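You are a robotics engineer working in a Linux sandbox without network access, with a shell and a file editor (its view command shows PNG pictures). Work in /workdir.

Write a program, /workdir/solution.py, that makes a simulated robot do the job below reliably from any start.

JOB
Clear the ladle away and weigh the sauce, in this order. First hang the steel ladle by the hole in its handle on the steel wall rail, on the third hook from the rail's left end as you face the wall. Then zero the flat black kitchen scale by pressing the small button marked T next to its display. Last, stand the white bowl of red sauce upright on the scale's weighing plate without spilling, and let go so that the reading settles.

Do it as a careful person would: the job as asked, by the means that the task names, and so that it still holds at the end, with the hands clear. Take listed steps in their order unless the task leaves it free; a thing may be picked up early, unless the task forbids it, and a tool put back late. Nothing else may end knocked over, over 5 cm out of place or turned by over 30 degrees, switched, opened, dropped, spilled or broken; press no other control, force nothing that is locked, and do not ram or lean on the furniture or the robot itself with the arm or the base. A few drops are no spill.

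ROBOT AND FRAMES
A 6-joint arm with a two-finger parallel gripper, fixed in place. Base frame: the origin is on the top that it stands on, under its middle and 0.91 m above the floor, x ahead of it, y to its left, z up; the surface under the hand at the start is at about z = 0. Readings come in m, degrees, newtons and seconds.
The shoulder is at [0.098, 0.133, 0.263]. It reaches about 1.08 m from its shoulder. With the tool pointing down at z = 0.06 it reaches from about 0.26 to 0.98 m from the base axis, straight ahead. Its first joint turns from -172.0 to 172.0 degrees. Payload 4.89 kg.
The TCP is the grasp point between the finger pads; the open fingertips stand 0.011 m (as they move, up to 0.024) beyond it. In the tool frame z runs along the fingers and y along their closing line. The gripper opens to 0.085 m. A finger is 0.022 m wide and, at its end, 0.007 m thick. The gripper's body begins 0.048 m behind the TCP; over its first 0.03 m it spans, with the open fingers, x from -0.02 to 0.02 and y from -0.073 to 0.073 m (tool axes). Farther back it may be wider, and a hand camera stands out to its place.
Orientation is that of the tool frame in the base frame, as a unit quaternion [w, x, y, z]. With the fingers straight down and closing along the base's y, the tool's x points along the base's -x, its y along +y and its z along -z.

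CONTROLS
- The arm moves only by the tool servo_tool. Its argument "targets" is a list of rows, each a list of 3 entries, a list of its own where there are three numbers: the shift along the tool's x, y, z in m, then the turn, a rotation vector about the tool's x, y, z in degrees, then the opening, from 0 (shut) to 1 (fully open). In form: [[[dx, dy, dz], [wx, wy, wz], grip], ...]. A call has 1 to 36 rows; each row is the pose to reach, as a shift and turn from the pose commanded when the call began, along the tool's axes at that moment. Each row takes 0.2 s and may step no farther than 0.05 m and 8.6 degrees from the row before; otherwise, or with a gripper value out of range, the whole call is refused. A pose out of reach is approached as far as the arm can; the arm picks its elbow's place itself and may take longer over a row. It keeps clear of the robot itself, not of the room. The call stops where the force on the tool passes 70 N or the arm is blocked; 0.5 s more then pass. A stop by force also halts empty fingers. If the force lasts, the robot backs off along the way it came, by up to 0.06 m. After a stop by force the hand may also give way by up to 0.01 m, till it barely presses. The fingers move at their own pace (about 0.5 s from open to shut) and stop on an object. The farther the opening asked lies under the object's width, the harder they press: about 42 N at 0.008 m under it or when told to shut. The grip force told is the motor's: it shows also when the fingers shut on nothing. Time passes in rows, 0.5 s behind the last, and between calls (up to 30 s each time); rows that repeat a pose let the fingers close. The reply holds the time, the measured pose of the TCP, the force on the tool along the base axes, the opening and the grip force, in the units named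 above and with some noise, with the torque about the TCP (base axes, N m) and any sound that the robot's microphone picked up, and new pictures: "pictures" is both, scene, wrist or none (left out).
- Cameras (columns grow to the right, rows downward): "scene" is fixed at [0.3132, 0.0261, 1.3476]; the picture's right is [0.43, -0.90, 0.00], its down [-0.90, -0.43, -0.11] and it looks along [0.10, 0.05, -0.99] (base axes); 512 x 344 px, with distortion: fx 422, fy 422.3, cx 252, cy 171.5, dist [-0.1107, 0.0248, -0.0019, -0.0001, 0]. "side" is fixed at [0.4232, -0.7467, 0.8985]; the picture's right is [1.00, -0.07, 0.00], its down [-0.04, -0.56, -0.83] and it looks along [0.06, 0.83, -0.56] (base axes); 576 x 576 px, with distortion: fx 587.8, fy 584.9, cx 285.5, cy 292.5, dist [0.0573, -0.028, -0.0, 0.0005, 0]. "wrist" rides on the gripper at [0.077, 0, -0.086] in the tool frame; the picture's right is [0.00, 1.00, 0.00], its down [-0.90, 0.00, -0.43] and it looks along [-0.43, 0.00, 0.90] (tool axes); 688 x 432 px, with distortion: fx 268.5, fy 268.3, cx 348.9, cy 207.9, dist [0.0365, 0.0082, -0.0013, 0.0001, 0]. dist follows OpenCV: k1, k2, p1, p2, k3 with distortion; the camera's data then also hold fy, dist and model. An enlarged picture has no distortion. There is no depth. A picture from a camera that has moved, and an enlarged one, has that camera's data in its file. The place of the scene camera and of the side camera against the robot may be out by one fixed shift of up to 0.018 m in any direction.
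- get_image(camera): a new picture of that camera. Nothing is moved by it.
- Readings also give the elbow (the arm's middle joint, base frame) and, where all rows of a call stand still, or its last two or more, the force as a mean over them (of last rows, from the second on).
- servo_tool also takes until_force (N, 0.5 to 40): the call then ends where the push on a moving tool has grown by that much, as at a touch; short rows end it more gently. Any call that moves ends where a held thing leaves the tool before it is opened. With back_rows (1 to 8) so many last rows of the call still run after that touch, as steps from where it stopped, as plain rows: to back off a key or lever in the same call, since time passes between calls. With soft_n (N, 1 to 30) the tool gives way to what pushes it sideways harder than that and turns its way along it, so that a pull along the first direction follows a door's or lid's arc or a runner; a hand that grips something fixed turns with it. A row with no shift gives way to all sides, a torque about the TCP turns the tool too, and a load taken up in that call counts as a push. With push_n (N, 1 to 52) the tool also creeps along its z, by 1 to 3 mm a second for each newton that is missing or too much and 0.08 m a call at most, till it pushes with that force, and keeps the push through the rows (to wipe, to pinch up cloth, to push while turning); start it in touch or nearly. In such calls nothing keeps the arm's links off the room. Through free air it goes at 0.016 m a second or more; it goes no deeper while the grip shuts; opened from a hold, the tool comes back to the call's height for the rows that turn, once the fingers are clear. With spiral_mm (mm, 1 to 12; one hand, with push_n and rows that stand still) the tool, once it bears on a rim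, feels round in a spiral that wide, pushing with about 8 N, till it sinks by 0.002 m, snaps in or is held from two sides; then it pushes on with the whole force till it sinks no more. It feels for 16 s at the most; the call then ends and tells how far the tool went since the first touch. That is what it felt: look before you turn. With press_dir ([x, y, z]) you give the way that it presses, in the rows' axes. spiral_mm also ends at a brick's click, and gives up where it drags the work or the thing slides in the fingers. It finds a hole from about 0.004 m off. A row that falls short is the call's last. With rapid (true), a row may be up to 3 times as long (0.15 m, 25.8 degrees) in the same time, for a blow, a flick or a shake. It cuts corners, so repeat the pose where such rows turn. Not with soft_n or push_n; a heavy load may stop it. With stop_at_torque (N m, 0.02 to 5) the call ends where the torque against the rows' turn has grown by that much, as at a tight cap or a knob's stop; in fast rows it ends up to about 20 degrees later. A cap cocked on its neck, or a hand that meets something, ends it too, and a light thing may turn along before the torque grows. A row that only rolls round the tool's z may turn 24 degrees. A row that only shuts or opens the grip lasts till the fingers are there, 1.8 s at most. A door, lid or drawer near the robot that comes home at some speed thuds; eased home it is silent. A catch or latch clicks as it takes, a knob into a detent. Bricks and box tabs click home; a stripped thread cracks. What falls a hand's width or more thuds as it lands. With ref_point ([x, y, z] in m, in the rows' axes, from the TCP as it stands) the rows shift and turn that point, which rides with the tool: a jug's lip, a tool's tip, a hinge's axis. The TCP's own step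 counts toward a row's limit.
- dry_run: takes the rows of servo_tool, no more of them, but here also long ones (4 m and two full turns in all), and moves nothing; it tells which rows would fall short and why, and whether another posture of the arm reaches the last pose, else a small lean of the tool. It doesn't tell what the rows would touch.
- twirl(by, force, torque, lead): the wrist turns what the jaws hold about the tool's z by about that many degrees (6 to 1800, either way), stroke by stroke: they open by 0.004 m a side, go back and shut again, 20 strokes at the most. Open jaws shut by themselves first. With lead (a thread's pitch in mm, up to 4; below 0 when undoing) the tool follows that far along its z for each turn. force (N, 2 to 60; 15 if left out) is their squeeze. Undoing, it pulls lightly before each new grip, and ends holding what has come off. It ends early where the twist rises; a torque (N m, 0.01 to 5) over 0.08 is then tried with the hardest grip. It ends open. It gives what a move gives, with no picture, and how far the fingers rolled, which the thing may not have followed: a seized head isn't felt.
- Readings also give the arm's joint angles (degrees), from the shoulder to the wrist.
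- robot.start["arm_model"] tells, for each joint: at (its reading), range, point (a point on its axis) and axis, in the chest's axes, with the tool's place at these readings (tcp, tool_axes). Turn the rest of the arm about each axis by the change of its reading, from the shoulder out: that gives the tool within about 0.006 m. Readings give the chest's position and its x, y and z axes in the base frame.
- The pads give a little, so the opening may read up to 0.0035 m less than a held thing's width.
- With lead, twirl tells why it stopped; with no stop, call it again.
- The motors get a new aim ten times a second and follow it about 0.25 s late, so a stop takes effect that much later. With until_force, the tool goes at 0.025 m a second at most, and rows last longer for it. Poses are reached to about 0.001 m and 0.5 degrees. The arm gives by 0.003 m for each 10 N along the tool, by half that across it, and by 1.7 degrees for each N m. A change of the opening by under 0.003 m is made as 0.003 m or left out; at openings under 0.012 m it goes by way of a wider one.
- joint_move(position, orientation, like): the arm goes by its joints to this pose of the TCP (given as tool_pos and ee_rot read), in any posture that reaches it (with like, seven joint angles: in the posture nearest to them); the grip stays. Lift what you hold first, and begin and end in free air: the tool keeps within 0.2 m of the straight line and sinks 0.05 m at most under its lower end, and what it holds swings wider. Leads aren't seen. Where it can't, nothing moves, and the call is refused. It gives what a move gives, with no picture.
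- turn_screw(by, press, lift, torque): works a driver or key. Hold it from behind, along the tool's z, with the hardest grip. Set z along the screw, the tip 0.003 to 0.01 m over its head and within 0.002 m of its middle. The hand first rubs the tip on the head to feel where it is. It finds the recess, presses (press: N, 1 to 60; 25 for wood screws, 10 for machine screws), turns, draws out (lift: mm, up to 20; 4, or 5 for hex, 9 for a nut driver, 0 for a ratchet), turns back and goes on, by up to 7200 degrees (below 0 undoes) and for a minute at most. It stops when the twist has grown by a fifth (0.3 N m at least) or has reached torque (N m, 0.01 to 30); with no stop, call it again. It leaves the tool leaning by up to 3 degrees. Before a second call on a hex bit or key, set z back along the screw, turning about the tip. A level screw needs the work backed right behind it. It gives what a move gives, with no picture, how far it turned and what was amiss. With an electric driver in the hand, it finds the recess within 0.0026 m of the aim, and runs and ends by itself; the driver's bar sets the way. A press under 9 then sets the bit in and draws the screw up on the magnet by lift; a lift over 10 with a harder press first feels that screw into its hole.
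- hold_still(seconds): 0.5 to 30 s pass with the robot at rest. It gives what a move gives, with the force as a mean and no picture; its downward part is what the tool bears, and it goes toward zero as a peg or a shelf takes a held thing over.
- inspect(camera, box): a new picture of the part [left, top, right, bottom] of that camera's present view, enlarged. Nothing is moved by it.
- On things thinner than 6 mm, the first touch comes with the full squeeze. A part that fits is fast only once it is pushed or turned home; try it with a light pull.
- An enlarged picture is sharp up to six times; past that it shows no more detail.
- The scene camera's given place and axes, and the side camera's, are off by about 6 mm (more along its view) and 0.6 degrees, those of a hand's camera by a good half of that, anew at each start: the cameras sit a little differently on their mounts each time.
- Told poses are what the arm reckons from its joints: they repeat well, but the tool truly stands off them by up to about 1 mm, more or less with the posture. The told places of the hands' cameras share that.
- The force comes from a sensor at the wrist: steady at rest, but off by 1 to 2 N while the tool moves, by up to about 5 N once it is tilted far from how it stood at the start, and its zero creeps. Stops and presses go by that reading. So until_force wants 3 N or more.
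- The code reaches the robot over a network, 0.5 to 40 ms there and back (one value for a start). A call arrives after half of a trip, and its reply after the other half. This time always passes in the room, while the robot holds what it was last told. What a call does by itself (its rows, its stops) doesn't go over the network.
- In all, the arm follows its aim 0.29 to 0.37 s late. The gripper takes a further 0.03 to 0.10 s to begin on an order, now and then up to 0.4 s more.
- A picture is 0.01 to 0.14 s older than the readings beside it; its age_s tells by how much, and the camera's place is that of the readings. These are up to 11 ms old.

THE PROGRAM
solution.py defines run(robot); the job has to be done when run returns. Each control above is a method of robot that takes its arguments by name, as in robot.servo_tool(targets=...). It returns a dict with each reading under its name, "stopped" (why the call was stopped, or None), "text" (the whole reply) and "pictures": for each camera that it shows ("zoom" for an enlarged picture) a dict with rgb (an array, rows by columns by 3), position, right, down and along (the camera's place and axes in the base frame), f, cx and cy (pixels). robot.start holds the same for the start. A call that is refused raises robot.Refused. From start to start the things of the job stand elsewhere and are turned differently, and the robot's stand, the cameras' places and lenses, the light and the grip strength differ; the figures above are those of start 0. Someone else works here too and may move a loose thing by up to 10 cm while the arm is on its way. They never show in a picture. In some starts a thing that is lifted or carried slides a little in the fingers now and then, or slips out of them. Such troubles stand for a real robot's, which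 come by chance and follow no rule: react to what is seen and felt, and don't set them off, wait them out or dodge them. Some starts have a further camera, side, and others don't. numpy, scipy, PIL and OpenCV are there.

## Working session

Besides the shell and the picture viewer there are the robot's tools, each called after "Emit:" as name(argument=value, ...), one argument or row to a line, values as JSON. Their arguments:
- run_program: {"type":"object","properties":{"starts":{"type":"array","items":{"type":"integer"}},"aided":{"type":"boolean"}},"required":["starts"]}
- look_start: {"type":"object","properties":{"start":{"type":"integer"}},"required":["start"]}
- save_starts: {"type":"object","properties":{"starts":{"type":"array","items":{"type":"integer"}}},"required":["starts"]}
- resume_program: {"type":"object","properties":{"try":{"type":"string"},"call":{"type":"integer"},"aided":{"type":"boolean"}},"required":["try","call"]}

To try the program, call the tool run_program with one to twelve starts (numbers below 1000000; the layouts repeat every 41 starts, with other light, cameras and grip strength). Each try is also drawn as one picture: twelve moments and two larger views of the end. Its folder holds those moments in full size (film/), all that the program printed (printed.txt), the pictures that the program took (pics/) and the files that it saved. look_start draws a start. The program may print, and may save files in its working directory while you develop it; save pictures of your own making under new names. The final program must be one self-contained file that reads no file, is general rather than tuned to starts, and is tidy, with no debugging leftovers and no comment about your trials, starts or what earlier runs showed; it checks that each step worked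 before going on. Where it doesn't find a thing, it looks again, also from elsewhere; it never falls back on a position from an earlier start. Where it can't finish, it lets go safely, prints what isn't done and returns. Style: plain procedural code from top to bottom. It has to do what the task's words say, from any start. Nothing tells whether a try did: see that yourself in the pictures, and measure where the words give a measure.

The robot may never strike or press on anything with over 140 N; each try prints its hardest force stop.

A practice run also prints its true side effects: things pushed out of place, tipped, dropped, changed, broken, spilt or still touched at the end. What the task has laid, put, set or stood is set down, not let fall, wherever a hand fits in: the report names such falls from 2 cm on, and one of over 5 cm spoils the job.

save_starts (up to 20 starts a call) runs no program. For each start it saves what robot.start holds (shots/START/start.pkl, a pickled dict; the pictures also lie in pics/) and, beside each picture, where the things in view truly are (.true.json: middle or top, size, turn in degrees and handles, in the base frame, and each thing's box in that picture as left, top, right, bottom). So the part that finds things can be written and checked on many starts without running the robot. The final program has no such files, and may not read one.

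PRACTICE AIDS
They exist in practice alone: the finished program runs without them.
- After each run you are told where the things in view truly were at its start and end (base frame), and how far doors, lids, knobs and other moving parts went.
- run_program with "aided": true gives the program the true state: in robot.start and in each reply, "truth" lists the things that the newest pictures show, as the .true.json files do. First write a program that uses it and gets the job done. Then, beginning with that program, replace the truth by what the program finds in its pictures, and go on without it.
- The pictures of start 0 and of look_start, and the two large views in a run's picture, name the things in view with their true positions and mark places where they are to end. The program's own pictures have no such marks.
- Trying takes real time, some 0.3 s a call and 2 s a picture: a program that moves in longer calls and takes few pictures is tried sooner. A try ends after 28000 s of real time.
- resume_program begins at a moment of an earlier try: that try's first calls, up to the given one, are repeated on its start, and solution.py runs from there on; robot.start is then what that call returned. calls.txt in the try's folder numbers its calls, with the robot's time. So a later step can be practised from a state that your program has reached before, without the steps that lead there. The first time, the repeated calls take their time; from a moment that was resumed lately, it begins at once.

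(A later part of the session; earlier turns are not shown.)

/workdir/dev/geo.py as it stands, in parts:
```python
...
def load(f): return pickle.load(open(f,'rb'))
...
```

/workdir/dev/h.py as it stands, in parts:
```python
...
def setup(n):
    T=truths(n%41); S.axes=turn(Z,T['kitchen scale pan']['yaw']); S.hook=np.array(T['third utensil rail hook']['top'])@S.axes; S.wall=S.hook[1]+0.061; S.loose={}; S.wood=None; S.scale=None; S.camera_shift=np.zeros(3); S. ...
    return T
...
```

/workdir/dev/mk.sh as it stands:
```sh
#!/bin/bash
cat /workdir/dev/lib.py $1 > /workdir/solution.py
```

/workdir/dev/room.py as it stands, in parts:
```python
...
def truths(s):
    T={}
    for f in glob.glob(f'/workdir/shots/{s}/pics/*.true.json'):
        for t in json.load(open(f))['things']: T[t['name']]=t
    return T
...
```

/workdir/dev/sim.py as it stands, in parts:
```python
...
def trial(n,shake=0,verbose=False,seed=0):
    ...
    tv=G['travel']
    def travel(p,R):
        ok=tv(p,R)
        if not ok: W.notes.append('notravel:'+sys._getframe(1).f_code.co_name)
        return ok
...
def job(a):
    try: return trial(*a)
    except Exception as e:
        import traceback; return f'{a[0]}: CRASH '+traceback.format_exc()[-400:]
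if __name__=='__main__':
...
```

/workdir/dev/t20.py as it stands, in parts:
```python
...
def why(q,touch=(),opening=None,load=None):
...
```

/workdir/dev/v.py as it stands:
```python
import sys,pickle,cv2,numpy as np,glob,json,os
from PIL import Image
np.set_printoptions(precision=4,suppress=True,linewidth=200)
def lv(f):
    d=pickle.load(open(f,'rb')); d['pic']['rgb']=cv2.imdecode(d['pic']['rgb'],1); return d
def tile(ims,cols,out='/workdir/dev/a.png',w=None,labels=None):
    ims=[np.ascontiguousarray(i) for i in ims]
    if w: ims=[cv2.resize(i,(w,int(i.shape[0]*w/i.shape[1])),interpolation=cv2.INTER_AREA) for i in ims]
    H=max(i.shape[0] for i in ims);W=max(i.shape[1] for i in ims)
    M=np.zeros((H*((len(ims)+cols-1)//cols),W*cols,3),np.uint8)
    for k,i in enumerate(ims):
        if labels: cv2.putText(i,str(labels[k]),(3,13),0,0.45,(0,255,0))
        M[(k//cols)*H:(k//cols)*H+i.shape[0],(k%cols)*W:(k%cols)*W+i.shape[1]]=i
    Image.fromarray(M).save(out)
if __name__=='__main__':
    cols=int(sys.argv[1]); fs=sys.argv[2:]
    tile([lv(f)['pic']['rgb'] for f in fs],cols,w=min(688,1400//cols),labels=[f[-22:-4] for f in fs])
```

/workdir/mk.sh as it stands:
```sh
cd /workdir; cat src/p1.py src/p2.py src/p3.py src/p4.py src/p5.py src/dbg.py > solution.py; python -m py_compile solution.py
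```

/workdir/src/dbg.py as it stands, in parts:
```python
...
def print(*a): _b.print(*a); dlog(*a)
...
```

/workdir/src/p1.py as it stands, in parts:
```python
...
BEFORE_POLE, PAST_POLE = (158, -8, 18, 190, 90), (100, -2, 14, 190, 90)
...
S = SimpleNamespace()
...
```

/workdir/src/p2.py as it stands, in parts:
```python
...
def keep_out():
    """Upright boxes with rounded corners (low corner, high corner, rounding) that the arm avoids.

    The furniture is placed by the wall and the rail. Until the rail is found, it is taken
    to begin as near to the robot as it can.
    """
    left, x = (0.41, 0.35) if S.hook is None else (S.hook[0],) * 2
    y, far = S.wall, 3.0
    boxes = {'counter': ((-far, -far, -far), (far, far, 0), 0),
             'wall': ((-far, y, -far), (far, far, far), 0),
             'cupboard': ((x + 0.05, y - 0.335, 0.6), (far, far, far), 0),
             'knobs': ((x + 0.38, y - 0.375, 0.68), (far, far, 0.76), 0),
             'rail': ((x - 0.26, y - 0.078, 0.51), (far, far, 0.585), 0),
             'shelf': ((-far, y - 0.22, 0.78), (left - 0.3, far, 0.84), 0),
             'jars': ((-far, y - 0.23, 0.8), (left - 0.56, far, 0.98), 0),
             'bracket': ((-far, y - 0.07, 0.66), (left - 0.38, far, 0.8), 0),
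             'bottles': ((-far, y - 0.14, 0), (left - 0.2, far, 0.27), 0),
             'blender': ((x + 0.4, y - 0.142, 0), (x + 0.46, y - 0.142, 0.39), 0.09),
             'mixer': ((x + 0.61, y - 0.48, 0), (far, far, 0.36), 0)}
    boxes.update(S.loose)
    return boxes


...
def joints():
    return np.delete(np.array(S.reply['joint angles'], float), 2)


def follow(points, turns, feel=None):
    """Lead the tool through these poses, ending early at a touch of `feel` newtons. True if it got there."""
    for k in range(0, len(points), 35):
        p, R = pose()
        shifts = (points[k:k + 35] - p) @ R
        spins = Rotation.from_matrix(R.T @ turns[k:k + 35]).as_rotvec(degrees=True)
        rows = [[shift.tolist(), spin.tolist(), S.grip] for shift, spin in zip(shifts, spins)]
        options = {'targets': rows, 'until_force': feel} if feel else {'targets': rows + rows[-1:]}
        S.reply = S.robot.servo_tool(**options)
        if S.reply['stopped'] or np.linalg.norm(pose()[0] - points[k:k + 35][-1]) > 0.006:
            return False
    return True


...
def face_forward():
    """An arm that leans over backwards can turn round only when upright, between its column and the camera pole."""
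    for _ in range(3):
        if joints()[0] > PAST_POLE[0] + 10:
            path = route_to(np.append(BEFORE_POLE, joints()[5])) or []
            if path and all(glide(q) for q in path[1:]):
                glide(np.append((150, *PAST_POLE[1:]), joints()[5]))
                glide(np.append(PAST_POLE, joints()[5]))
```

```bash
cd /workdir; cat src/p3.py src/p4.py src/dbg.py
```

```text
# ---------------------------------------------------------------- seeing

def project(view, points):
    """Pixels of points in the room; those behind the camera fall outside the picture."""
    local = (points - view.position) @ view.axes
    xy = local[..., :2] / np.maximum(local[..., 2:], 1e-3)
    r2 = np.minimum(np.sum(xy ** 2, -1, keepdims=True), 4)
    return view.centre + view.focus * xy * (1 + view.bulge[0] * r2 + view.bulge[1] * r2 ** 2)


def sample(image, pixels):
    """The image's values at an array of pixels, and zero outside it."""
    flat = np.clip(pixels, -9, 9999).reshape(-1, pixels.shape[-2], 2).astype(np.float32)
    return cv2.remap(image, flat, None, cv2.INTER_LINEAR).reshape(pixels.shape[:-1] + image.shape[2:])


def gripper_mask(view):
    """The part of the picture that the hand itself covers."""
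    w = S.reply['width'] / 2
    tip = FINGERTIP - 0.0135 * (2 * w / FULL_OPENING) ** 2
    parts = [(0.012, [(w - 0.001, tip), (w + 0.009, tip), (w + 0.015, tip - 0.045), (w - 0.001, tip - 0.045)]),
             (0.02, [(w + 0.002, tip - 0.05), (w + 0.027, tip - 0.05), (0.072, -0.075), (0.072, -0.09), (0.004, -0.09)]),
             (0.03, [(0, -0.056), (0.03, -0.056), (0.03, -0.09), (0, -0.09)])]
    p, R = pose()
    mask = np.zeros(view.rgb.shape[:2], np.uint8)
    for half, outline in parts:
        for side in (-1, 1):
            corners = np.array([(x, side * y, z) for x in (-half, half) for y, z in outline])
            cv2.fillConvexPoly(mask, cv2.convexHull(np.int32(project(view, p + corners @ R.T))), 1)
    return cv2.dilate(mask, np.ones((9, 9))) > 0


def view_of(picture, hide_hand=True):
    """A wrist picture with its camera in the room's axes, and with its edges as doubled-angle vectors."""
    view = SimpleNamespace(rgb=picture['rgb'].astype(np.float32), focus=np.array([picture['f'], picture['fy']]),
                           centre=np.array([picture['cx'], picture['cy']]), bulge=picture['dist'][:2],
                           position=np.array(picture['position']) @ S.axes + pose()[1] @ S.camera_shift,
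                           axes=S.axes.T @ np.column_stack([picture[k] for k in ('right', 'down', 'along')]))
    view.free = np.float32(~(gripper_mask(view) & hide_hand))
    level = np.log(cv2.GaussianBlur(view.rgb, (0, 0), 0.8) + 16)
    view.light, view.grey = level.mean(2), cv2.GaussianBlur(level[..., 2] - level[..., 0], (0, 0), 0.7)
    view.red = level[..., 0] - level[..., 1]
    both = np.dstack([view.light, 2.5 * view.grey])
    slope = cv2.Sobel(both, cv2.CV_32F, 1, 0, scale=1 / 8) + 1j * cv2.Sobel(both, cv2.CV_32F, 0, 1, scale=1 / 8)
    edge = np.sum(slope ** 2, 2)
    edge = edge / np.sqrt(np.abs(edge) + 1e-9) / (np.sqrt(np.abs(edge)) + 0.05) * view.free
    edge = np.dstack([edge.real, edge.imag])
    view.edges = {blur: cv2.GaussianBlur(edge, (0, 0), blur) for blur in (0.7, 1.5, 3)}
    return view


def picture(hide_hand=True):
    return view_of(S.robot.get_image(camera='wrist')['pictures']['wrist'], hide_hand)


def counter_picture():
    """A picture with maps, from 0 to 1, of the ways in which its pixels differ from the counter's wood."""
    view = picture()
    pixels = project(view, counter_grid((0.2, S.wall - 0.6), (0.9, S.wall - 0.05), 0.01))
    pixels = pixels[sample(view.free, pixels) > 0.9][None]
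    if S.wood is None:
        S.wood = [np.median(sample(tint, pixels)) for tint in (view.grey, view.red)]
    off = np.abs(view.grey - S.wood[0]) + np.abs(view.red - S.wood[1])
    view.not_wood = np.clip((off - 0.12) / 0.2, 0, 1) * view.free
    view.dull = view.not_wood * np.clip((np.percentile(sample(view.light, pixels), 70) - view.light) / 0.15 + 0.5, 0, 1)
    view.sauce = np.clip((view.red - S.wood[1] - 0.25) / 0.3, 0, 1) * view.free
    size = int(0.09 * view.focus[0] / view.position[2])
    greyer = cv2.morphologyEx(cv2.GaussianBlur(view.grey, (0, 0), 1), cv2.MORPH_TOPHAT, np.ones((size, size)))
    view.steel = cv2.GaussianBlur(np.clip((greyer - 0.06) / 0.2, 0, 1) * view.free, (0, 0), size / 40)
    return view


def support(view, points, tangents, blur=0.7):
    """How well the picture's edges follow an outline at each of its points, from -1 to 1."""
    pixels = project(view, points)
    u, v = np.moveaxis(unit(project(view, points + 0.001 * tangents) - pixels), -1, 0)
    edge = sample(view.edges[blur], pixels)
    return edge[..., 0] * (v * v - u * u) - edge[..., 1] * 2 * u * v


def climb(score, start, spread, rounds=7, count=120):
    """The best parameters near start, and their score, by sampling ever closer round the best ones."""
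    best = mean = np.array(start, float)
    scatter = np.diag(np.square(spread))
    for _ in range(rounds):
        tries = np.vstack([best, S.random.multivariate_normal(mean, scatter, count, method='eigh')])
        scores = score(tries)
        elite = tries[np.argsort(-scores)[:count // 10]]
        best, mean = elite[0], elite.mean(0)
        scatter = 0.25 * scatter + 0.75 * np.cov(elite.T)
    return best, scores.max()


def curve(corners, count):
    """Evenly spaced points and tangents along a line through the corners."""
    corners = np.array(corners, float)
    run = np.append(0, np.cumsum(np.linalg.norm(np.diff(corners, axis=0), axis=1)))
    points = np.column_stack([np.interp(np.linspace(0, run[-1], count), run, c) for c in corners.T])
    return points, unit(np.gradient(points, axis=0))


def placed(outline, p, R):
    """An outline's points and tangents in the room, for rows of poses."""
    back = R.transpose(0, 2, 1)
    return outline[0] @ back + p[:, None], outline[1] @ back


def circle(radius, count, centre=0):
    degrees = np.arange(count) * 360 / count
    return centre + radius * heading(degrees), heading(degrees + 90)


def rectangle(left, front, right, back, count):
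    """Points and tangents along a level rectangle's sides, short of its corners."""
    corners = np.array([(left, front, 0), (right, front, 0), (right, back, 0), (left, back, 0)])
    sides = [curve([0.9 * a + 0.1 * b, 0.1 * a + 0.9 * b], count) for a, b in zip(corners, np.roll(corners, -1, 0))]
    return [np.vstack(part) for part in zip(*sides)]


def counter_grid(low, high, step, height=0.0):
    """A level grid of points, with x along its rows."""
    x, y = np.meshgrid(np.arange(low[0], high[0], step), np.arange(low[1], high[1], step))
    return np.dstack([x, y, np.full_like(x, height)])


def peaks(image, points, count, apart):
    """The grid points at the image's highest local maxima."""
    rows, columns = np.nonzero((image == cv2.dilate(image, np.ones((apart, apart)))) & (image > 0))
    order = np.argsort(-image[rows, columns])[:count]
    return points[rows[order], columns[order]]


def camera_shift_in(view):
    """How far the camera sits from its told place, in the tool's axes, from the edges of the open finger pads."""
    half, inner, seam, outer, tip, heel = 0.0102, 0.0425, 0.0445, 0.0495, 0.01, -0.0265
    lines = [((half, inner, tip), (half, outer, tip), 8), ((half, inner, tip), (-half, inner, tip), 12),
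             ((-half, inner, tip), (-half, inner, heel), 16), ((-half, inner, heel), (-half, outer - 0.003, heel), 4),
             ((half, seam, tip), (half, seam, heel), 8), ((half, outer, tip), (half, outer, heel), 8)]
    edges = [curve(np.array([a, b]) * (1, side, 1), count) for a, b, count in lines for side in (-1, 1)]
    points, tangents = [np.vstack(part) for part in zip(*edges)]
    p, R = pose()

    def score(shifts, blur):
        return support(view, p + (points - shifts[:, None]) @ R.T, tangents @ R.T, blur).mean(1)

    grid = np.mgrid[-12:13:1.5, -12:13:1.5, -12:13:1.5].reshape(3, -1).T / 1000
    return climb(lambda shifts: score(shifts, 0.7), grid[score(grid, 3).argmax()], [0.001] * 3)


# ---------------------------------------------------------------- the counter and the rail

COUNTER_DEPTH = 0.62
HOOK_PITCH = 0.1
# A hook's wire from its tip to the rail, and the rail, from the point where things hang.
HOOK_WIRE = curve(np.array([(0, -14, 16), (0, -14, 4), (0, -12.2, -0.2), (0, -8, -2), (0, 8, -2), (0, 12.2, -0.2),
                            (0, 14, 4), (0, 14, 46)]) / 1000, 24)
RAIL = np.array([0, 0.023, 0.052])


def wall_in(view):
    """The direction and distance of the wall, and how clear they are, from the wood's two long borders."""
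    step, reach = 0.005, 220
    grid = counter_grid((-reach * step,) * 2, (reach * step,) * 2, step)
    pixels = project(view, grid)
    usable = cv2.erode(np.uint8((sample(view.free, pixels) > 0.9) & (sample(view.light, pixels) > 3.7)), np.ones((7, 7)))
    grey = cv2.GaussianBlur(sample(view.grey, pixels), (0, 0), 1.2)
    slope = (cv2.Sobel(grey, cv2.CV_32F, 1, 0) + 1j * cv2.Sobel(grey, cv2.CV_32F, 0, 1)) / 8
    strong = (usable > 0) & (np.abs(slope) > 0.017)
    directions = (np.round(np.angle(slope[strong], deg=True) * 2).astype(int) + np.arange(-24, 25)[:, None]) % 720
    distances = np.round(np.sum(heading(directions / 2) * grid[strong], -1) / step).astype(int) + 2 * reach
    votes = np.zeros((720, 4 * reach))
    np.add.at(votes, (directions, distances), np.minimum(np.abs(slope[strong]) / 0.05, 1))
    votes = np.sqrt(cv2.GaussianBlur(votes, (0, 0), sigmaX=1.2, sigmaY=0.5))
    depth = round(COUNTER_DEPTH / step)
    both = votes[:, 2 * reach + 20:2 * reach + depth] + votes[:, 2 * reach + 20 - depth:2 * reach]
    direction, distance = np.unravel_index(both.argmax(), both.shape)
    return direction / 2, (distance + 20) * step, both.max()


def rod_support(view, points, tangents, radius, blur):
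    """The support for both sides of a round rod, and whether each of its points is in sight."""
    across = radius * unit(np.cross(tangents, points - view.position))
    found = support(view, points + across, tangents, blur) + support(view, points - across, tangents, blur)
    return found / 2, sample(view.free, project(view, points))


def hook_support(view, places, blur):
    """For hooks at an array of places: the support for each, that for its piece of rail, and its share in sight."""
    wire, seen = rod_support(view, places[..., None, :] + HOOK_WIRE[0], HOOK_WIRE[1], 0.00175, blur)
    rail, _ = rod_support(view, places[..., None, :] + RAIL + np.outer([-0.04, -0.02, 0.02, 0.04], X), X, 0.006, blur)
    return wire.mean(-1), rail.mean(-1), seen.mean(-1)


def row_match(view, places, offsets, blur):
    """How well a row of hooks, at these numbers of pitches from each place, explains the picture."""
    wire, rail, _ = hook_support(view, places[:, None] + np.outer(offsets, HOOK_PITCH * X), blur)
    return (0.8 * wire + 0.2 * rail).mean(1)


def third_hook_in(view):
    """The third hook from the rail's left end, or None if the picture does not show that end and the hooks."""
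    offsets = np.arange(-2, 3)
    grid = np.mgrid[-0.05:0.05:0.004, -0.085:-0.03:0.01, -0.1:0.02:0.005].reshape(3, -1).T
    grid += [view.position[0], S.wall, view.position[2]]
    guesses = grid[np.argsort(-row_match(view, grid, offsets, 1.5))[:40:8]]
    place, _ = max([climb(lambda places: row_match(view, places, offsets, 0.7), guess, (0.003, 0.008, 0.004))
                    for guess in guesses], key=lambda fit: fit[1])
    row = place + np.outer(np.arange(-5, 6), HOOK_PITCH * X)
    wire, rail, seen = hook_support(view, row, 0.7)
    row, present = row[seen > 0.9], (wire + rail)[seen > 0.9] - 0.4
    first = int(np.argmin(np.append(0, np.cumsum(present))))
    if not 1 <= first <= len(row) - 3 or present[first - 1] > -0.1 or present[first:first + 3].min() < 0.1:
        return None
    return row[first + 2]


# ---------------------------------------------------------------- the bowl and the scale

RIM_RADIUS, RIM_HEIGHT, SAUCE_RADIUS, SAUCE_HEIGHT = 0.0745, 0.067, 0.0525, 0.026
# The scale's parts, from the middle of its weighing plate.
SCALE_TOP = 0.018
SCALE_BODY, DISPLAY, BUTTON = (-0.084, -0.127, 0.084, 0.091), (-0.03, -0.117, 0.03, -0.093), np.array([0.055, -0.104, 0.003])


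def bowl_match(view, feet, blur):
    """How well a bowl with its foot at each of these places explains the picture."""
    def colour(image, radius, height):
        return sample(image, project(view, feet[:, None] + circle(radius, 16, height * Z)[0])).mean(1)

    def edge(radius, height):
        points, tangents = circle(radius, 48, height * Z)
        return support(view, feet[:, None] + points, tangents, blur).mean(1)

    white = colour(view.not_wood, 0.068, RIM_HEIGHT) - colour(view.sauce, 0.068, RIM_HEIGHT)
    return (0.5 * edge(RIM_RADIUS, RIM_HEIGHT) + 0.2 * edge(SAUCE_RADIUS, SAUCE_HEIGHT)
            + 0.3 * np.minimum(colour(view.sauce, 0.025, SAUCE_HEIGHT), white))


def fit_bowl(view, guess, height):
    """The place of the bowl's foot at this height, and how well it fits."""
    def score(blur):
        return lambda places: bowl_match(view, np.insert(places, 2, height, 1), blur)

    place, _ = climb(score(3), guess[:2], (0.008, 0.008), 3)
    place, match = climb(score(1.5), place, (0.002, 0.002), 3)
    return np.append(place, height), match


def bowl_in(view, low, high):
    """The best place between two corners for the bowl's foot, on the counter or the scale, and how well it fits."""
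    grid = counter_grid(low, high, 0.008)
    rough = bowl_match(view, grid.reshape(-1, 3), 3).reshape(grid.shape[:2])
    foot, match = max([fit_bowl(view, guess, 0) for guess in peaks(rough, grid, 3, 5)],
                      key=lambda fit: fit[1], default=(np.zeros(3), 0))
    if S.scale is not None and flat_distance(foot[:2], S.scale[:2]) < 0.1:
        return fit_bowl(view, foot, SCALE_TOP)
    return foot, match


def scale_match(view, places, blur):
    """How well a scale at each row of x, y and heading explains the picture."""
    p, R = np.insert(places[:, :2], 2, SCALE_TOP, 1), turn(Z, places[:, 2])
    parts = (rectangle(*SCALE_BODY, 12), 0.5), (rectangle(*DISPLAY, 6), 0.35), (circle(0.008, 12, BUTTON), 0.15)
    return sum(weight * support(view, *placed(outline, p, R), blur).mean(1) for outline, weight in parts)


def fit_scale(view, guess):
    guess, _ = climb(lambda places: scale_match(view, places, 3), guess, (0.008, 0.008, 5), 4)
    return climb(lambda places: scale_match(view, places, 0.7), guess, (0.002, 0.002, 1), 5)


def scale_in(view, low, high):
    """The best x, y and heading for the scale between two corners, and how well it fits."""
    grid = counter_grid(low, high, 0.01, SCALE_TOP)
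    sides = np.vstack([rectangle(-0.07, -0.095, 0.07, 0.095, 5)[0], rectangle(-0.1, -0.125, 0.1, 0.125, 5)[0]])
    yaws = np.arange(0, 180, 15)
    rough = np.array([sample(view.dull, project(view, grid[:, :, None] + sides @ turn(Z, yaw).T))
                      @ np.repeat([1, -1], 20) for yaw in yaws])
    headed = np.dstack([grid[..., :2], yaws[rough.argmax(0)]])
    fits = [fit_scale(view, np.append((x, y) + 0.018 * heading(yaw + flip + 90)[:2], yaw + flip))
            for x, y, yaw in peaks(rough.max(0), headed, 3, 9) for flip in (0, -180)]
    return max(fits, key=lambda fit: fit[1], default=(None, 0))


# ---------------------------------------------------------------- the ladle's shape

# The ladle's own axes: x from the handle's curled end to the cup, z up when it lies level,
# and the origin where the handle is held. The handle is a strip: x, z and half its width.
STRIP = np.array([(-44.5, -12.7, 6), (-49.3, -10.7, 8), (-54.3, -8.5, 9), (-57.2, -7, 9), (-58.8, -5.3, 9),
                  (-59.7, -3.2, 9), (-59.5, -0.9, 9), (-58.3, 1.7, 9), (-56.2, 4.6, 9), (-54, 7.1, 9), (-51.8, 8.8, 9),
                  (-49.7, 9.4, 9), (-47.2, 9.4, 9), (-43.6, 8.6, 9), (-25.6, 4.9, 8.7), (0, -0.2, 7.6), (30, -6.2, 6.4),
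                  (57, -11, 5.6), (81, -13.3, 5.2), (101, -14.8, 5)]) / 1000
STRIP_HALF_THICKNESS = 0.0015
# The underside of the curl, which bears on the hook.
CURL = np.array([-0.0585, 0, -0.001])
CUP, CUP_AXIS = np.array([0.1105, 0, 0.015]), np.array([0.972, 0, -0.235])
CUP_WALL = np.array([(0, 28.3), (8, 26.8), (16, 24.5), (20, 22), (23, 17.5), (25.5, 10), (26.5, 1)]) / 1000


def strip_line(across, count, part=slice(None)):
    """Points and tangents along the handle, at a share of its half width from the middle."""
    x, z, half = STRIP[part].T
    return curve(np.column_stack([x, across * half, z]), count)


def strip_outline(eye, count, part=slice(None)):
    """Both sides of the handle's silhouette, for rows of camera places in the ladle's axes."""
    edge, tangents = strip_line(1, count, part)
    middle, wide = edge * (1, 0, 1), edge * Y
    thick = STRIP_HALF_THICKNESS * np.cross(tangents, Y)
    outward = np.cross(tangents, eye[:, None] - middle)
    shares = unit(np.stack([np.sum(outward * wide, -1), np.sum(outward * thick, -1)], -1))
    offset = shares[..., :1] * wide + shares[..., 1:] * thick
    return np.hstack([middle + offset, middle - offset]), np.vstack([tangents, tangents])


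def cup_ring(depth, radius, degrees):
    angle = np.radians(degrees)[..., None]
    return CUP + depth * CUP_AXIS + radius * (np.cos(angle) * Y + np.sin(angle) * np.cross(CUP_AXIS, Y))


def cup_outline(eye):
    """The cup's rim and silhouette, for rows of camera places in the ladle's axes."""
    sight = unit(eye - CUP)[:, None]
    degrees = np.arange(0, 360, 22.5)
    rim = cup_ring(0, CUP_WALL[0, 1], degrees), cup_ring(0, 1, degrees + 90) - CUP
    wall, slope = curve(CUP_WALL, 9)
    along, sideways = sight @ CUP_AXIS, sight @ Y + 1j * (sight @ np.cross(CUP_AXIS, Y))
    grazing = np.arccos(np.clip(slope[:, 1] * along / (slope[:, 0] * np.abs(sideways) + 1e-9), -1, 1))
    degrees = np.degrees(np.angle(sideways) + np.hstack([grazing, -grazing]))
    wall, slope = np.tile(wall, (2, 1)), np.tile(slope, (2, 1))
    normals = cup_ring(-slope[:, 1:], slope[:, :1], degrees) - CUP
    edge = cup_ring(wall[:, :1], wall[:, 1:], degrees), unit(np.cross(normals, sight))
    return [np.hstack([np.broadcast_to(a, (len(eye),) + a.shape), b]) for a, b in zip(rim, edge)]


def lying(places):
    """The ladle's origin and axes on the counter, for rows of x, y, heading and roll."""
    x, y, yaw, roll = np.atleast_2d(places).T
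    ends = [np.vstack([strip_line(side, 12, slice(14))[0] for side in (-1, 1)]),
            np.vstack([cup_ring(depth, radius, np.arange(0, 360, 15)) for depth, radius in CUP_WALL[:4]])]
    rolls, pitch = np.arange(-180, 181, 5), np.zeros(73)
    for _ in range(3):
        upward = (turn(Y, pitch) @ turn(X, rolls))[:, 2]
        curl_foot, cup_foot = [(upward @ end.T).min(1) for end in ends]
        pitch += np.degrees((cup_foot - curl_foot) / 0.16)
    height, pitch = [np.interp(roll, rolls, values, period=360) for values in (0.001 - curl_foot, pitch)]
    return np.column_stack([x, y, height]), turn(Z, yaw) @ turn(Y, pitch) @ turn(X, roll)


def held(grips, side):
    """The ladle's origin and axes in the tool's axes, with the pads on the handle's faces.

    Each row holds the curl's place, the ladle's pivot between the pads and its lean out of their plane.
    The curl lies towards `side` of the tool's y.
    """
    grips = np.atleast_2d(grips)
    R = turn(Y, grips[:, 3]) @ np.column_stack([-X, -side * Z, -side * Y]) @ turn(Y, -grips[:, 4])
    return grips[:, :3] - R @ CURL, R


# ---------------------------------------------------------------- finding the ladle

def outline_match(view, p, R, blur):
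    """How well the picture's edges follow the whole ladle, for rows of poses."""
    eye = np.einsum('ni,nij->nj', view.position - p, R)
    return (0.55 * support(view, *placed(strip_outline(eye, 34), p, R), blur).mean(1)
            + 0.45 * support(view, *placed(cup_outline(eye), p, R), blur).mean(1))


def lying_match(view, places, blur):
    """How well a ladle at each of these places on the counter explains the picture."""
    p, R = lying(places)
    inside = np.vstack([strip_line(0, 16)[0], cup_ring(0.01, 0.014, np.arange(0, 360, 45))])
    inside = placed((inside, inside), p, R)[0]
    yaw, roll = places[:, 2:3], places[:, 3]
    around = np.hstack([inside[:, 2:13:2] + 0.028 * heading(yaw + 90), inside[:, 2:13:2] + 0.028 * heading(yaw - 90),
                        inside[:, 16:].mean(1, keepdims=True) + 0.046 * heading(yaw + np.arange(-120, 121, 48))])
    colour = sample(view.steel, project(view, inside)).mean(1) - sample(view.dull, project(view, around)).mean(1)
    return 0.8 * outline_match(view, p, R, blur) + 0.2 * colour + 0.015 * (np.cos(np.radians(roll)) - 1)


def ladle_guesses(view, low, high):
    """Likely places for the ladle: a grey spot between two corners for its cup, with a grey strip leading to it."""
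    grid = counter_grid(low, high, 0.004, 0.028)
    spots = cv2.GaussianBlur(sample(view.steel, project(view, grid)), (0, 0), 3)
    yaw, roll = [a.ravel() for a in np.meshgrid(np.arange(0, 360, 3), (0, -55, 55, -115, 115, 180))]
    turned = np.column_stack([0 * yaw, 0 * yaw, yaw, roll]).astype(float)
    turned[:, :2] = -(lying(turned)[1] @ (CUP + 0.008 * CUP_AXIS))[:, :2]
    guesses = []
    for cup in peaks(spots, grid, 16, 7):
        places = turned + [cup[0], cup[1], 0, 0]
        scores = lying_match(view, places, 3).reshape(6, -1)
        guesses += [(row.max(), choice[row.argmax()]) for row, choice in zip(scores, places.reshape(6, -1, 4))]
    return [place for _, place in sorted(guesses, key=lambda guess: -guess[0])[:10]]


def ladle_in(view, low, high, expected=None):
    """The ladle's x, y, heading and roll that fit the picture best, and how well they fit."""
    def score(blur):
        return lambda places: lying_match(view, places, blur)

    guesses = ladle_guesses(view, low, high)
    for place in guesses[:1] + ([] if expected is None else [expected]):
        guesses += [np.append(place[:3], roll) for roll in (0, -55, 55, -115, 115, 180)]
    rough = sorted([climb(score(3), guess, (0.008, 0.008, 4, 12), 5, 80) for guess in guesses], key=lambda fit: -fit[1])
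    fine = [climb(score(0.7), place, (0.003, 0.003, 1.5, 8)) for place, _ in rough[:5]]
    place, match = max(fine, key=lambda fit: fit[1], default=(np.zeros(4), 0))
    return np.append(place[:2], (place[2:] + 180) % 360 - 180), match


def without_hook_tip(view):
    """A copy of the view that ignores the hook's tip, which may stand in front of the curl."""
    tip = S.hook + HOOK_WIRE[0][:7]
    width = int(0.006 * view.focus[0] / np.linalg.norm(tip[0] - view.position)) + 4
    keep = cv2.polylines(np.ones_like(view.free), [np.int32(project(view, tip))], False, 0, width)
    edges = {blur: edge * keep[..., None] for blur, edge in view.edges.items()}
    return SimpleNamespace(**{**vars(view), 'free': view.free * keep, 'edges': edges})


def curl_in(view, side):
    """The grip, as `held` takes it, that fits the curl in the picture best, and how well it fits."""
    tool, axes = pose()
    view = without_hook_tip(view)
    dark = np.clip(cv2.morphologyEx(view.light, cv2.MORPH_BLACKHAT, np.ones((9, 9))) / 0.4, 0, 1) * view.free
    near, middle = strip_line(side, 40, slice(15)), strip_line(0, 150)

    def score(grips, blur):
        p, R = held(grips, side)
        strip = placed(middle, p, R)[0]
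        _, across, depth = strip[np.arange(len(p)), np.abs(strip[..., 0]).argmin(1)].T
        unlikely = (across / 0.012) ** 2 + ((depth - 0.012) / 0.05) ** 2 + ((grips[:, 4] - 11) / 25) ** 2
        p, R = tool + p @ axes.T, axes @ R
        eye = np.einsum('ni,nij->nj', view.position - p, R)
        edge = placed(near, p, R)
        return (0.35 * support(view, *edge, max(blur, 1.5)).mean(1)
                + 0.35 * sample(cv2.GaussianBlur(dark, (0, 0), blur), project(view, edge[0])).mean(1)
                + 0.3 * support(view, *placed(strip_outline(eye, 24, slice(15)), p, R), blur).mean(1) - unlikely)

    grid = np.mgrid[0.025:0.08:0.0015, 0:1, -0.03:0.035:0.004, -25:56:10, 11:12].reshape(5, -1).T
    grid[:, 1] = 0.012 * side
    guesses = grid[np.argsort(-score(grid, 3))[:15:3]]
    return max([climb(lambda grips: score(grips, 0.7), guess, (0.002, 0.001, 0.003, 6, 2), 10) for guess in guesses],
               key=lambda fit: fit[1])


def hook_near(view, guess):
    """The hook's place from close by, fitted together with its neighbours, and how well it fits."""
    guess, _ = climb(lambda places: row_match(view, places, (-1, 0, 1), 3), guess, [0.003] * 3, 4)
    return climb(lambda places: row_match(view, places, (-1, 0, 1), 1.5), guess, [0.001] * 3, 5)


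def hanging_match(view, hook):
    """How well a ladle that hangs from this hook, either way round, explains the picture."""
    def score(swings, blur):
        R = turn(Z, swings[:, 0]) @ turn(X, swings[:, 1]) @ turn(Y, 90 + swings[:, 2])
        return outline_match(view, hook + swings[:, 3:] - R @ CURL, R, blur)

    fits = []
    for facing in (0, 180):
        swing, _ = climb(lambda swings: score(swings, 3), (facing, 0, 5, 0, 0, 0.002), (10, 4, 4, 0.001, 0.001, 0.001))
        fits.append(climb(lambda swings: score(swings, 0.7), swing, (4, 1, 1, 0.001, 0.001, 0.001)))
    return max(fits, key=lambda fit: fit[1])


# ======== development wrapper ========
import pickle as _pk, time as _tm
_run = run
import builtins as _b
_log = open('log.txt', 'w', buffering=1)
def dlog(*a): _b.print(*a, file=_log)
def print(*a): _b.print(*a); dlog(*a)
class _Spy:
    def __init__(s, r): s.r = r; s.start = r.start; s.Refused = r.Refused; s.n = 0
    def __getattr__(s, name):
        def f(**k):
            try: out = getattr(s.r, name)(**k)
            except s.r.Refused as e:
                dlog('  REFUSED', name, e); raise
            if name in ('get_image', 'inspect'):
                s.n += 1
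                import inspect as _i
                who = '>'.join(fr.function for fr in _i.stack()[1:5][::-1] if fr.function not in ('run', 'picture','<module>','_run_code','<listcomp>'))
                pic = list(out['pictures'].values())[0]
                d = dict(pic); d['rgb'] = cv2.imencode('.png', pic['rgb'])[1]
                _pk.dump(dict(pic=d, r={a: b for a, b in S.reply.items() if a != 'pictures'}, truth=out.get('truth'), who=who,
                              S={a: b for a, b in vars(S).items() if a not in ('robot', 'reply', 'random')}), open('v%02d.pkl' % s.n, 'wb'))
                dlog('  pic', s.n, who)
            else:
                dlog('  %s t=%.0f' % (name[:5], out['time']), np.round(np.array(out['tool_pos']) @ getattr(S,'axes',np.eye(3)), 3), np.round(out['joint angles']).astype(int), 'w', out['width'], 'F', out['force'], (out['stopped'] or '')[:110], [l for l in out['text'].split('\n') if l.startswith('heard')] or '')
            return out
        return f
def run(robot):
    np.set_printoptions(precision=4, suppress=True, linewidth=200)
    _run(_Spy(robot))
```

```bash
cd /workdir/dev; python - <<'E'
s=open('sim.py').read()
s=s.replace("def travel(p,R):\n        ok=tv(p,R)","def travel(*a):\n        ok=tv(*a)")
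s=s.replace("traceback.format_exc()[-400:]","' '.join(traceback.format_exc().split())[-160:]")
open('sim.py','w').write(s)
E
OMP_NUM_THREADS=1 timeout 560 python sim.py 0 2>&1 | cut -c1-200 | head -60
```

```text
0: edge | moved 0.12/-1 | face | Done calls 46 sweep 899 4s
1: edge | moved 0.00/0 | face | Done calls 54 sweep 1375 7s
2: edge | moved 0.02/-15 | face | Done calls 48 sweep 1243 6s
3: edge | moved 0.00/0 | face | Done calls 43 sweep 973 5s
4: edge | moved 0.06/-7 | face | Done calls 40 sweep 835 4s
5: edge | moved 0.01/-15 | face | Done calls 41 sweep 1019 4s
6: edge | moved 0.00/0 | face | Done calls 37 sweep 833 4s
7: edge | moved 0.00/0 | face | Done calls 48 sweep 1304 5s
8: edge | moved 0.08/8 | face | Done calls 47 sweep 1016 5s
9: edge | moved 0.00/0 | face | Done calls 44 sweep 878 5s
10: edge | moved 0.09/-44 | face | Done calls 42 sweep 963 4s
11: edge | moved 0.00/0 | face | Done calls 38 sweep 950 4s
12: edge | moved 0.08/-17 | face | Done calls 45 sweep 1224 4s
13: edge | moved 0.00/0 | face | Done calls 42 sweep 1002 4s
14: edge | moved 0.00/0 | face | Done calls 42 sweep 1147 5s
15: edge | moved 0.02/58 | face | Done calls 51 sweep 1319 5s
16: edge | moved 0.00/0 | face | Done calls 37 sweep 946 4s
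17: edge | moved 0.00/0 | face | Done calls 40 sweep 1026 4s
18: edge | moved 0.14/2 | face | Done calls 42 sweep 911 4s
19: edge | moved 0.00/0 | face | Done calls 42 sweep 1110 5s
20: edge | moved 0.00/0 | face | Done calls 36 sweep 938 4s
21: edge | moved 0.00/0 | face | Done calls 38 sweep 819 4s
22: edge | moved 0.00/0 | face | Done calls 48 sweep 1178 5s
23: edge | moved 0.07/63 | face | Done calls 48 sweep 1179 5s
24: edge | moved 0.04/7 | face | Done calls 38 sweep 996 4s
25: edge | moved 0.21/0 | face | Done calls 45 sweep 1202 5s
26: edge | moved 0.02/-26 | face | Done calls 44 sweep 1013 7s
27: edge | moved 0.09/13 | face | Done calls 43 sweep 872 4s
28: edge | moved 0.04/-48 | face | Done calls 49 sweep 1124 5s
29: edge | moved 0.02/-33 | face | Done calls 44 sweep 915 4s
30: edge | moved 0.00/0 | face | Done calls 44 sweep 920 5s
31: edge | moved 0.10/3 | face | Done calls 40 sweep 1008 4s
32: edge | moved 0.00/-0 | face | Done calls 40 sweep 962 4s
33: notravel:find_hook | notravel:find_hook | notravel:find_hook | notravel:find_hook | notravel:find_hook | Not done: hanging the ladle, zeroing the scale, weighing the bowl (the third hook was not f
34: edge | moved 0.03/-21 | face | Done calls 55 sweep 1294 6s
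35: edge | moved 0.00/0 | face | Done calls 37 sweep 897 4s
36: edge | moved 0.03/-17 | face | Done calls 51 sweep 1160 6s
37: edge | moved 0.01/17 | face | Done calls 45 sweep 1054 5s
38: edge | moved 0.00/0 | face | Done calls 39 sweep 889 4s
39: edge | moved 0.00/-0 | face | Done calls 42 sweep 1082 5s
40: edge | moved 0.11/-1 | face | Done calls 46 sweep 1194 5s
```

```bash
cd /workdir/dev; cat t20.py | head -60; echo ------; cat t27.py
```

```text
from h import *
def dlog(*a): pass
def restore(f):
    d=pickle.load(open(f,'rb')); vars(S).update(d['S']); S.reply=d['r']; return d
if __name__=='__main__':
    d=restore('/workdir/runs/020_start46/v16.pkl')
    plate, lift = np.append(S.scale[:2], SCALE_TOP), CARRY_HEIGHT * Z
    touch = ('counter', 'scale', 'bowl', 'over the bowl')
    for deg in range(0,360,45):
        out=heading(deg)
        for side in (1,-1):
            R = frame(-Z - 0.306 * out, side * np.cross(Z, out))
            reach = (RIM_RADIUS - 0.003) * out + (RIM_HEIGHT - 0.002) * Z
            p=S.bowl+reach; g=plate+reach
            load = [((S.bowl + 0.04 * Z - p) @ R, RIM_RADIUS)]
            print(deg,side,room_at(p,R,touch,BOWL_OPENING),room_at(g,R,touch,BOWL_OPENING),room_along(p+lift,R,g+lift,R,touch,0.012,load))
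def why(q,touch=(),opening=None,load=None):
    q=np.atleast_2d(q)
    if np.isnan(q).any(): return 'unreachable'
    opening = S.reply['width'] if opening is None else opening
    centres, radii, parts = spheres(q, opening, S.load if load is None else load)
    outer = np.isin(parts, ('wrist', 'hand', 'finger', 'load'))
    res=[]
    g=np.where(parts != 'shoulder', stand_distance(centres) - radii + 0.03 * ~outer, 1); res.append((g.min(),'stand',parts[g.min(0).argmin()]))
    for name, box in keep_out().items():
        exempt = np.isin(parts, ('finger', 'load', 'hand' if name in ('ladle', 'bowl') else '')) & (name in touch)
        exempt |= (parts != 'load') & (name == 'over the bowl')
        exempt |= np.isin(parts, ('shoulder', 'upper arm')) & (name == 'bottles')
        g=np.where(exempt, 1, box_distance(centres, *box) - radii); res.append((g.min(),name,parts[g.min(0).argmin()]))
    res.append((clearance(q,touch,opening,load).min()+1e-9,'self',''))
    a=min(res); return '%.3f %s/%s'%a
if __name__=='__main__':
    for deg in range(0,360,45):
        out=heading(deg)
        for side in (1,-1):
            R = frame(-Z - 0.306 * out, side * np.cross(Z, out))
            reach = (RIM_RADIUS - 0.003) * out + (RIM_HEIGHT - 0.002) * Z
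            p=S.bowl+reach; g=plate+reach
            load = [((S.bowl + 0.04 * Z - p) @ R, RIM_RADIUS)]
            print(deg,side,why(inverse(g,R),touch,BOWL_OPENING),'|',why(inverse(*line(p+lift,R,g+lift,R,0.015)),touch,0.012,load),inverse(g,R).round())
------
from t20 import *
import h
T=setup(33); S.reply={'width':0.085}
start=np.array([165,-69,93,24,90,165.])
def outs(q):
    a=forward(q); return np.sum((a.centre-a.hub)*np.cross(a.side,Z),1)
c0=h.clearance
def cl(q,*a):
    q=np.atleast_2d(q); c,r,parts=spheres(q,0.085,[]); g=(stand_distance(c)-r)[:,~np.isin(parts,('shoulder','upper arm'))].min(1)
    return np.minimum(np.minimum(c0(q,*a),g-0.035),np.where(outs(q)>-0.07,-1,1))
h.clearance=cl
f=lambda p: None if p is None else np.round(p).astype(int).tolist()
for g in ((158,-8,18,190,90,165),)*4:
    t=time.time(); print(g,cl(np.array(g,float)),f(plan(start,np.array(g,float),0.015)),'%.0fs'%(time.time()-t))
```

```bash
cd /workdir/dev; python - <<'E'
from room import truths, load
import numpy as np
for n in range(41):
    s=load(f'/workdir/shots/{n}/start.pkl'); T=truths(n)
    rot=T['kitchen scale pan']['yaw']; c,sn=np.cos(np.radians(rot)),np.sin(np.radians(rot)); A=np.array([[c,-sn,0],[sn,c,0],[0,0,1]])
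    print(n,np.round(s['joint angles']).astype(int),round(rot),np.round(np.array(T['third utensil rail hook']['top'])@A,2), np.round(np.array(s['tool_pos'])@A,2))
E
```

```text
0 [-16 -14   0  66  51  90 -16] 0 [0.4  0.29 0.52] [0.38 0.05 0.68]
1 [ 23 -14   0  69  55  90  23] 0 [0.4  0.29 0.52] [0.3  0.25 0.66]
2 [-45 -17   0  73  56  90 -45] 0 [0.4  0.24 0.52] [ 0.37 -0.12  0.65]
3 [  3 -19   0  81  62  90   3] 0 [0.4  0.29 0.52] [0.36 0.15 0.61]
4 [-62  -9   0  77  68  90 -62] 0 [0.4  0.29 0.52] [ 0.36 -0.29  0.59]
5 [-25 -15   0  90  75  90 -25] 0 [0.35 0.34 0.52] [ 0.45 -0.03  0.53]
6 [-31 -10   0  78  68  90 -31] 0 [0.4  0.34 0.52] [ 0.47 -0.09  0.59]
7 [-59 -20   0  85  65  90 -59] 0 [0.4  0.29 0.52] [ 0.33 -0.2   0.58]
8 [  3 -19   0  80  62  90   3] 0 [0.4  0.29 0.52] [0.36 0.15 0.61]
9 [-22 -20   0  82  62  90 -22] 0 [0.4  0.29 0.52] [0.39 0.01 0.61]
10 [ 28 -15   0  73  58  90  28] 0 [0.4  0.34 0.52] [0.28 0.27 0.64]
11 [  1 -14   0  66  52  90   1] 0 [0.4  0.34 0.52] [0.36 0.14 0.68]
12 [-26 -19   0  78  59  90 -26] 0 [0.4  0.39 0.52] [ 0.39 -0.01  0.62]
13 [-34 -17   0  72  56  90 -34] 0 [0.4  0.29 0.52] [ 0.38 -0.06  0.65]
14 [-49 -15   0  68  53  90 -49] 0 [0.4  0.29 0.52] [ 0.36 -0.14  0.67]
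15 [-34  -6   0  72  66  90 -34] 0 [0.4  0.29 0.52] [ 0.47 -0.12  0.61]
16 [-21 -10   0  78  68  90 -21] 0 [0.4  0.39 0.52] [ 0.47 -0.01  0.59]
17 [-24 -16   0  68  53  90 -24] 0 [0.4  0.34 0.52] [0.39 0.   0.67]
18 [-18 -12   0  60  48  90 -18] 0 [0.4  0.34 0.52] [0.39 0.03 0.7 ]
19 [-63  -8   0  64  57  90 -63] 0 [0.4  0.29 0.52] [ 0.35 -0.27  0.66]
20 [  9 -18   0  78  60  90   9] 0 [0.4  0.34 0.52] [0.34 0.18 0.62]
21 [-41  -7   0  70  63  90 -42] 0 [0.4  0.29 0.52] [ 0.45 -0.16  0.62]
22 [-23 -20   0  80  60  90 -23] 0 [0.4  0.29 0.52] [0.39 0.01 0.62]
23 [-31 -16   0  71  54  90 -31] 0 [0.35 0.34 0.52] [ 0.39 -0.04  0.66]
24 [-56 -10   0  79  68  90 -56] 0 [0.4  0.34 0.52] [ 0.39 -0.25  0.58]
25 [-27   3   0  74  77  90 -27] 0 [0.35 0.29 0.52] [ 0.57 -0.11  0.53]
26 [ 15 -20   0  85  65  90  15] 0 [0.35 0.29 0.52] [0.33 0.21 0.58]
27 [-95  -2   0  64  62  90 -95] -45 [0.35 0.34 0.52] [ 0.43 -0.2   0.63]
28 [-70 -12   0  62  51  90 -70] 0 [0.35 0.29 0.52] [ 0.3  -0.25  0.69]
29 [-34 -19   0  78  59  90 -34] 0 [0.4  0.29 0.52] [ 0.38 -0.05  0.62]
30 [ 30 -14   0  70  56  90  30] 0 [0.4  0.34 0.52] [0.27 0.28 0.65]
31 [ 14 -21   0  94  73  90  14] 0 [0.35 0.34 0.52] [0.34 0.21 0.53]
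32 [-83 -14   0  73  59  90 -83] -45 [0.35 0.44 0.52] [ 0.38 -0.05  0.64]
33 [165 -69   0  93  24  90 165] -45 [0.4  0.29 0.52] [ 0.22 -0.01  0.53]
34 [ 17 -20   0  85  65  90  17] 0 [0.35 0.34 0.52] [0.32 0.22 0.58]
35 [  1 -21   0  86  65  90   1] 0 [0.4  0.34 0.52] [0.36 0.14 0.59]
36 [ -6 -18   0  75  58  90  -6] 0 [0.4  0.29 0.52] [0.38 0.1  0.64]
37 [ 25 -19   0  85  66  90  25] 0 [0.4  0.34 0.52] [0.29 0.26 0.59]
38 [-13 -20   0  81  61  90 -14] -45 [0.35 0.44 0.52] [0.23 0.31 0.61]
39 [-52 -12   0  61  49  90 -52] 0 [0.4  0.29 0.52] [ 0.36 -0.16  0.69]
40 [-51 -14   0  81  67  90 -51] 0 [0.4  0.29 0.52] [ 0.39 -0.19  0.58]
```

```bash
cd /workdir/dev; cat > t28.py <<'E'
from t20 import *
import h
T=setup(33); S.reply={'width':0.085}; hook=S.hook.copy(); print(hook,S.wall)
start=np.array([165,-69,93,24,90,165.])
seq=np.array([start,(160,-71,94,49,108,153),(145,-51,57,103,103,133),(158,-8,18,190,90,165),(150,-2,14,190,90,165),(100,-2,14,190,90,165)],float)
for hk in (hook,None):
    S.hook=hk
    for a,b in zip(seq,seq[1:]):
        print(why(a),'|',why(np.linspace(a,b,30)))
    print()
E
python t28.py; sed -n 1,40p h.py
```

```text
[0.3995 0.2892 0.515 ] 0.350206673505298
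0.009 rail/forearm | 0.009 rail/forearm
0.035 rail/forearm | 0.030 stand/hand
0.030 cupboard/wrist | 0.017 shelf/forearm
0.029 shelf/forearm | -0.010 stand/elbow
-0.010 stand/elbow | -0.034 stand/elbow

0.009 rail/forearm | 0.007 cupboard/wrist
0.007 cupboard/wrist | -0.011 cupboard/forearm
-0.004 cupboard/forearm | -0.008 cupboard/elbow
0.029 shelf/forearm | -0.010 stand/elbow
-0.010 stand/elbow | -0.034 stand/elbow

"""offline harness: loads the program's parts and saved pictures"""
import sys,time; sys.path.insert(0,'/workdir/dev')
from v import *
import pickle
for _f in ('p1','p2','p3','p4','p5'):
    if os.path.exists(f'/workdir/src/{_f}.py'): exec(compile(open(f'/workdir/src/{_f}.py').read(),_f,'exec'),globals())
from room import truths
S.random=np.random.default_rng(0); S.wrist=1
def setup(n):
    T=truths(n%41); S.axes=turn(Z,T['kitchen scale pan']['yaw']); S.hook=np.array(T['third utensil rail hook']['top'])@S.axes; S.wall=S.hook[1]+0.061; S.loose={}; S.wood=None; S.scale=None; S.camera_shift=np.zeros(3); S.load=[]
    return T
_cal={}
def get(f,cal=True):
    """view, truth(dict in room axes), raw"""
    n=int(f.split('start')[1].split('/')[0]); d=pickle.load(open(f,'rb'))
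    if d['pic']['rgb'].ndim<3: d['pic']['rgb']=cv2.imdecode(d['pic']['rgb'],1)
    T=setup(n); S.reply=d['r']
    if 'S' in d and 'truth' in d and d['truth'] is None: S.axes=d['S']['axes']
    T=dict(T); T.update({t['name']:t for t in (d.get('truth') or [])})
    S.camera_shift=np.zeros(3)
    if 'S' in d and 'camera_shift' in d['S']: S.camera_shift=d['S']['camera_shift']
    elif cal:
        key=os.path.dirname(f)
        if key not in _cal:
            ref=[k for k in (key+'/v01.pkl',f'/workdir/shots/{n}/start.pkl') if os.path.exists(k)][0]
            e=pickle.load(open(ref,'rb'))
            if 'pic' in e: pic=e['pic']; pic['rgb']=cv2.imdecode(pic['rgb'],1); S.reply=e['r']
            else: pic=e['pictures']['wrist']; S.reply=e
            _cal[key]=camera_shift_in(view_of(pic,False))[0]; S.reply=d['r']
        S.camera_shift=_cal[key]
    return view_of(d['pic']),T,d
def tr(T,name,key='centre'): return np.array(T[name][key]).reshape(-1)[:3]@S.axes
def yaw_of(T,name): return T[name]['yaw']-np.degrees(np.arctan2(S.axes[1,0],S.axes[0,0]))
def draw(view,pts,im=None,col=(0,255,0),k=1):
    im=cv2.resize(view.rgb.astype(np.uint8),None,fx=k,fy=k,interpolation=cv2.INTER_CUBIC) if im is None else im
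    for u,v in (project(view,pts.reshape(-1,3))+0.5)*k-0.5:
        if abs(u)<5000 and abs(v)<5000: cv2.circle(im,(int(round(u)),int(round(v))),0 if k<2 else 1,col,-1)
    return im
def crop(im,view,P,half,k=1):
    u,v=(project(view,P)*k).astype(int); im=cv2.copyMakeBorder(im,600*k,600*k,600*k,600*k,0); u=np.clip(u,0,688*k)+600*k; v=np.clip(v,0,432*k)+600*k
```

```bash
cd /workdir; python - <<'E'
s=open('src/p2.py').read()
s=s.replace('''    The furniture is placed by the wall and the rail. Until the rail is found, it is taken
    to begin as near to the robot as it can.
    """
    left, x = (0.41, 0.35) if S.hook is None else (S.hook[0],) * 2
''','''    The furniture is placed by the wall and the rail. Until the rail is found, the furniture is
    taken to leave the arm little more than the room that it needs to face the wall.
    """
    left, x = (0.41, 0.4 if leans_back() else 0.35) if S.hook is None else (S.hook[0],) * 2
''')
s=s.replace('''def follow(points''','''def leans_back():
    return joints()[0] > PAST_POLE[0] + 10


def follow(points''')
s=s.replace("        if joints()[0] > PAST_POLE[0] + 10:\n","        if leans_back():\n")
open('src/p2.py','w').write(s)
E
cd dev; V=2 OMP_NUM_THREADS=1 timeout 560 python sim.py 0 33 2>&1 | cut -c1-200 | head -40
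```

```text
33: edge | moved 0.04/-7 | face | Done calls 59 sweep 1646 26s
    [ 0.124 -0.008  0.868] [149. -64.  73.  83. 106. 164.]
    [ 0.155 -0.082  1.3  ] [152. -23.  34. 165.  86. 168.]
    [ 0.179 -0.045  1.312] [158.  -8.  18. 190.  90. 165.]
    [ 0.101 -0.081  1.317] [150.  -2.  14. 190.  90. 165.]
    [-0.014 -0.082  1.317] [100.  -2.  14. 190.  90. 165.]
    [-0.079  0.026  1.327] [ 68.  -2.  15. 181.  94. 130.]
    [-0.044  0.148  1.327] [ 36.  -1.  16. 172.  98.  94.]
    [0.075 0.211 1.318] [  4.  -1.  17. 163. 101.  58.]
    [0.215 0.169 1.3  ] [-28.  -0.  18. 154. 105.  23.]
    [0.299 0.03  1.275] [-60.  -0.  19. 145. 109. -13.]
    [ 0.34  -0.16   1.164] [-80.   1.  22. 117. 122.  -2.]
    [ 0.24  -0.304  1.046] [-100.    3.   24.   90.  136.    9.]
    [ 0.503 -0.331  0.645] [-87.   9.  59.  85. 115.  20.]
    [ 0.496 -0.08   0.281] [-75.  15.  94.  81.  93.  31.]
    [0.252 0.195 0.157] [-63.  22. 129.  77.  72.  42.]
    [0.315 0.138 0.314] [-82.   9. 121.  45.  64.  20.]
    [0.34  0.08  0.485] [-101.   -4.  112.   13.   56.   -3.]
    [ 0.412 -0.073  0.429] [-102.   10.   91.   35.   63.   11.]
    [ 0.5   -0.26   0.385] [-102.   23.   71.   57.   69.   25.]
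    [ 0.556 -0.028  0.267] [-75.  17.  95.  87.  76.  -7.]
    [0.477 0.191 0.173] [-47.  12. 118. 116.  83. -40.]
ladle [ 0.404  0.191 37.     0.   ] 0.6
grip room False 0.024651214369243724 1 0
    [0.404 0.191 0.087] [-43.  12. 141. 153.  90. -35.]
    [0.404 0.191 0.027] [-43.  24. 142. 166.  90. -35.]
    [0.404 0.191 0.08 ] [-43.  13. 141. 155.  90. -35.]
    [0.423 0.143 0.083] [-63.  17. 132. 126.  70. -52.]
    [0.423 0.143 0.033] [-63.  26. 133. 135.  70. -52.]
    [0.44  0.113 0.094] [-66.  17. 128. 122.  72. -55.]
    [0.456 0.17  0.18 ] [-46.   3. 130. 133.  90. -61.]
ladle [ 0.42   0.149 30.    40.   ] 0.6
grip room True 0.03244983895976748 1 1
    [0.406 0.142 0.087] [-56.  11. 151. 171.  82. -40.]
    [0.417 0.148 0.029] [-55.  27. 150. 186.  82. -39.]
    [0.417 0.148 0.079] [-55.  14. 149. 173.  82. -39.]
curl [ 0.054  0.014 -0.002 18.5   12.5  ] 0.6 [-0.036 -0.156 -0.446]
    [0.417 0.148 0.129] [-55.   2. 147. 159.  82. -39.]
hang room 0.016313741818845044 -1 0
    [ 0.591 -0.013  0.38 ] [-89.   3. 138. 192.  32. -95.]
```

```bash
cd /workdir; sh mk.sh; cat lg.sh; (cd dev; OMP_NUM_THREADS=1 timeout 560 python sim.py 1 2>&1 | cut -c1-160 | grep -v "^[0-9]*: edge | moved [^|]* | face | Done" | head -30)
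```

```text
for f in runs/$1*/log.txt; do echo "== $f"; grep -v "^  \(servo\|joint\|hold_\|pic\)\|^hang room\|^hook" $f | cut -c1-150; grep "^  \(servo\|joint\).*stopped" $f | cut -c1-170; done
```

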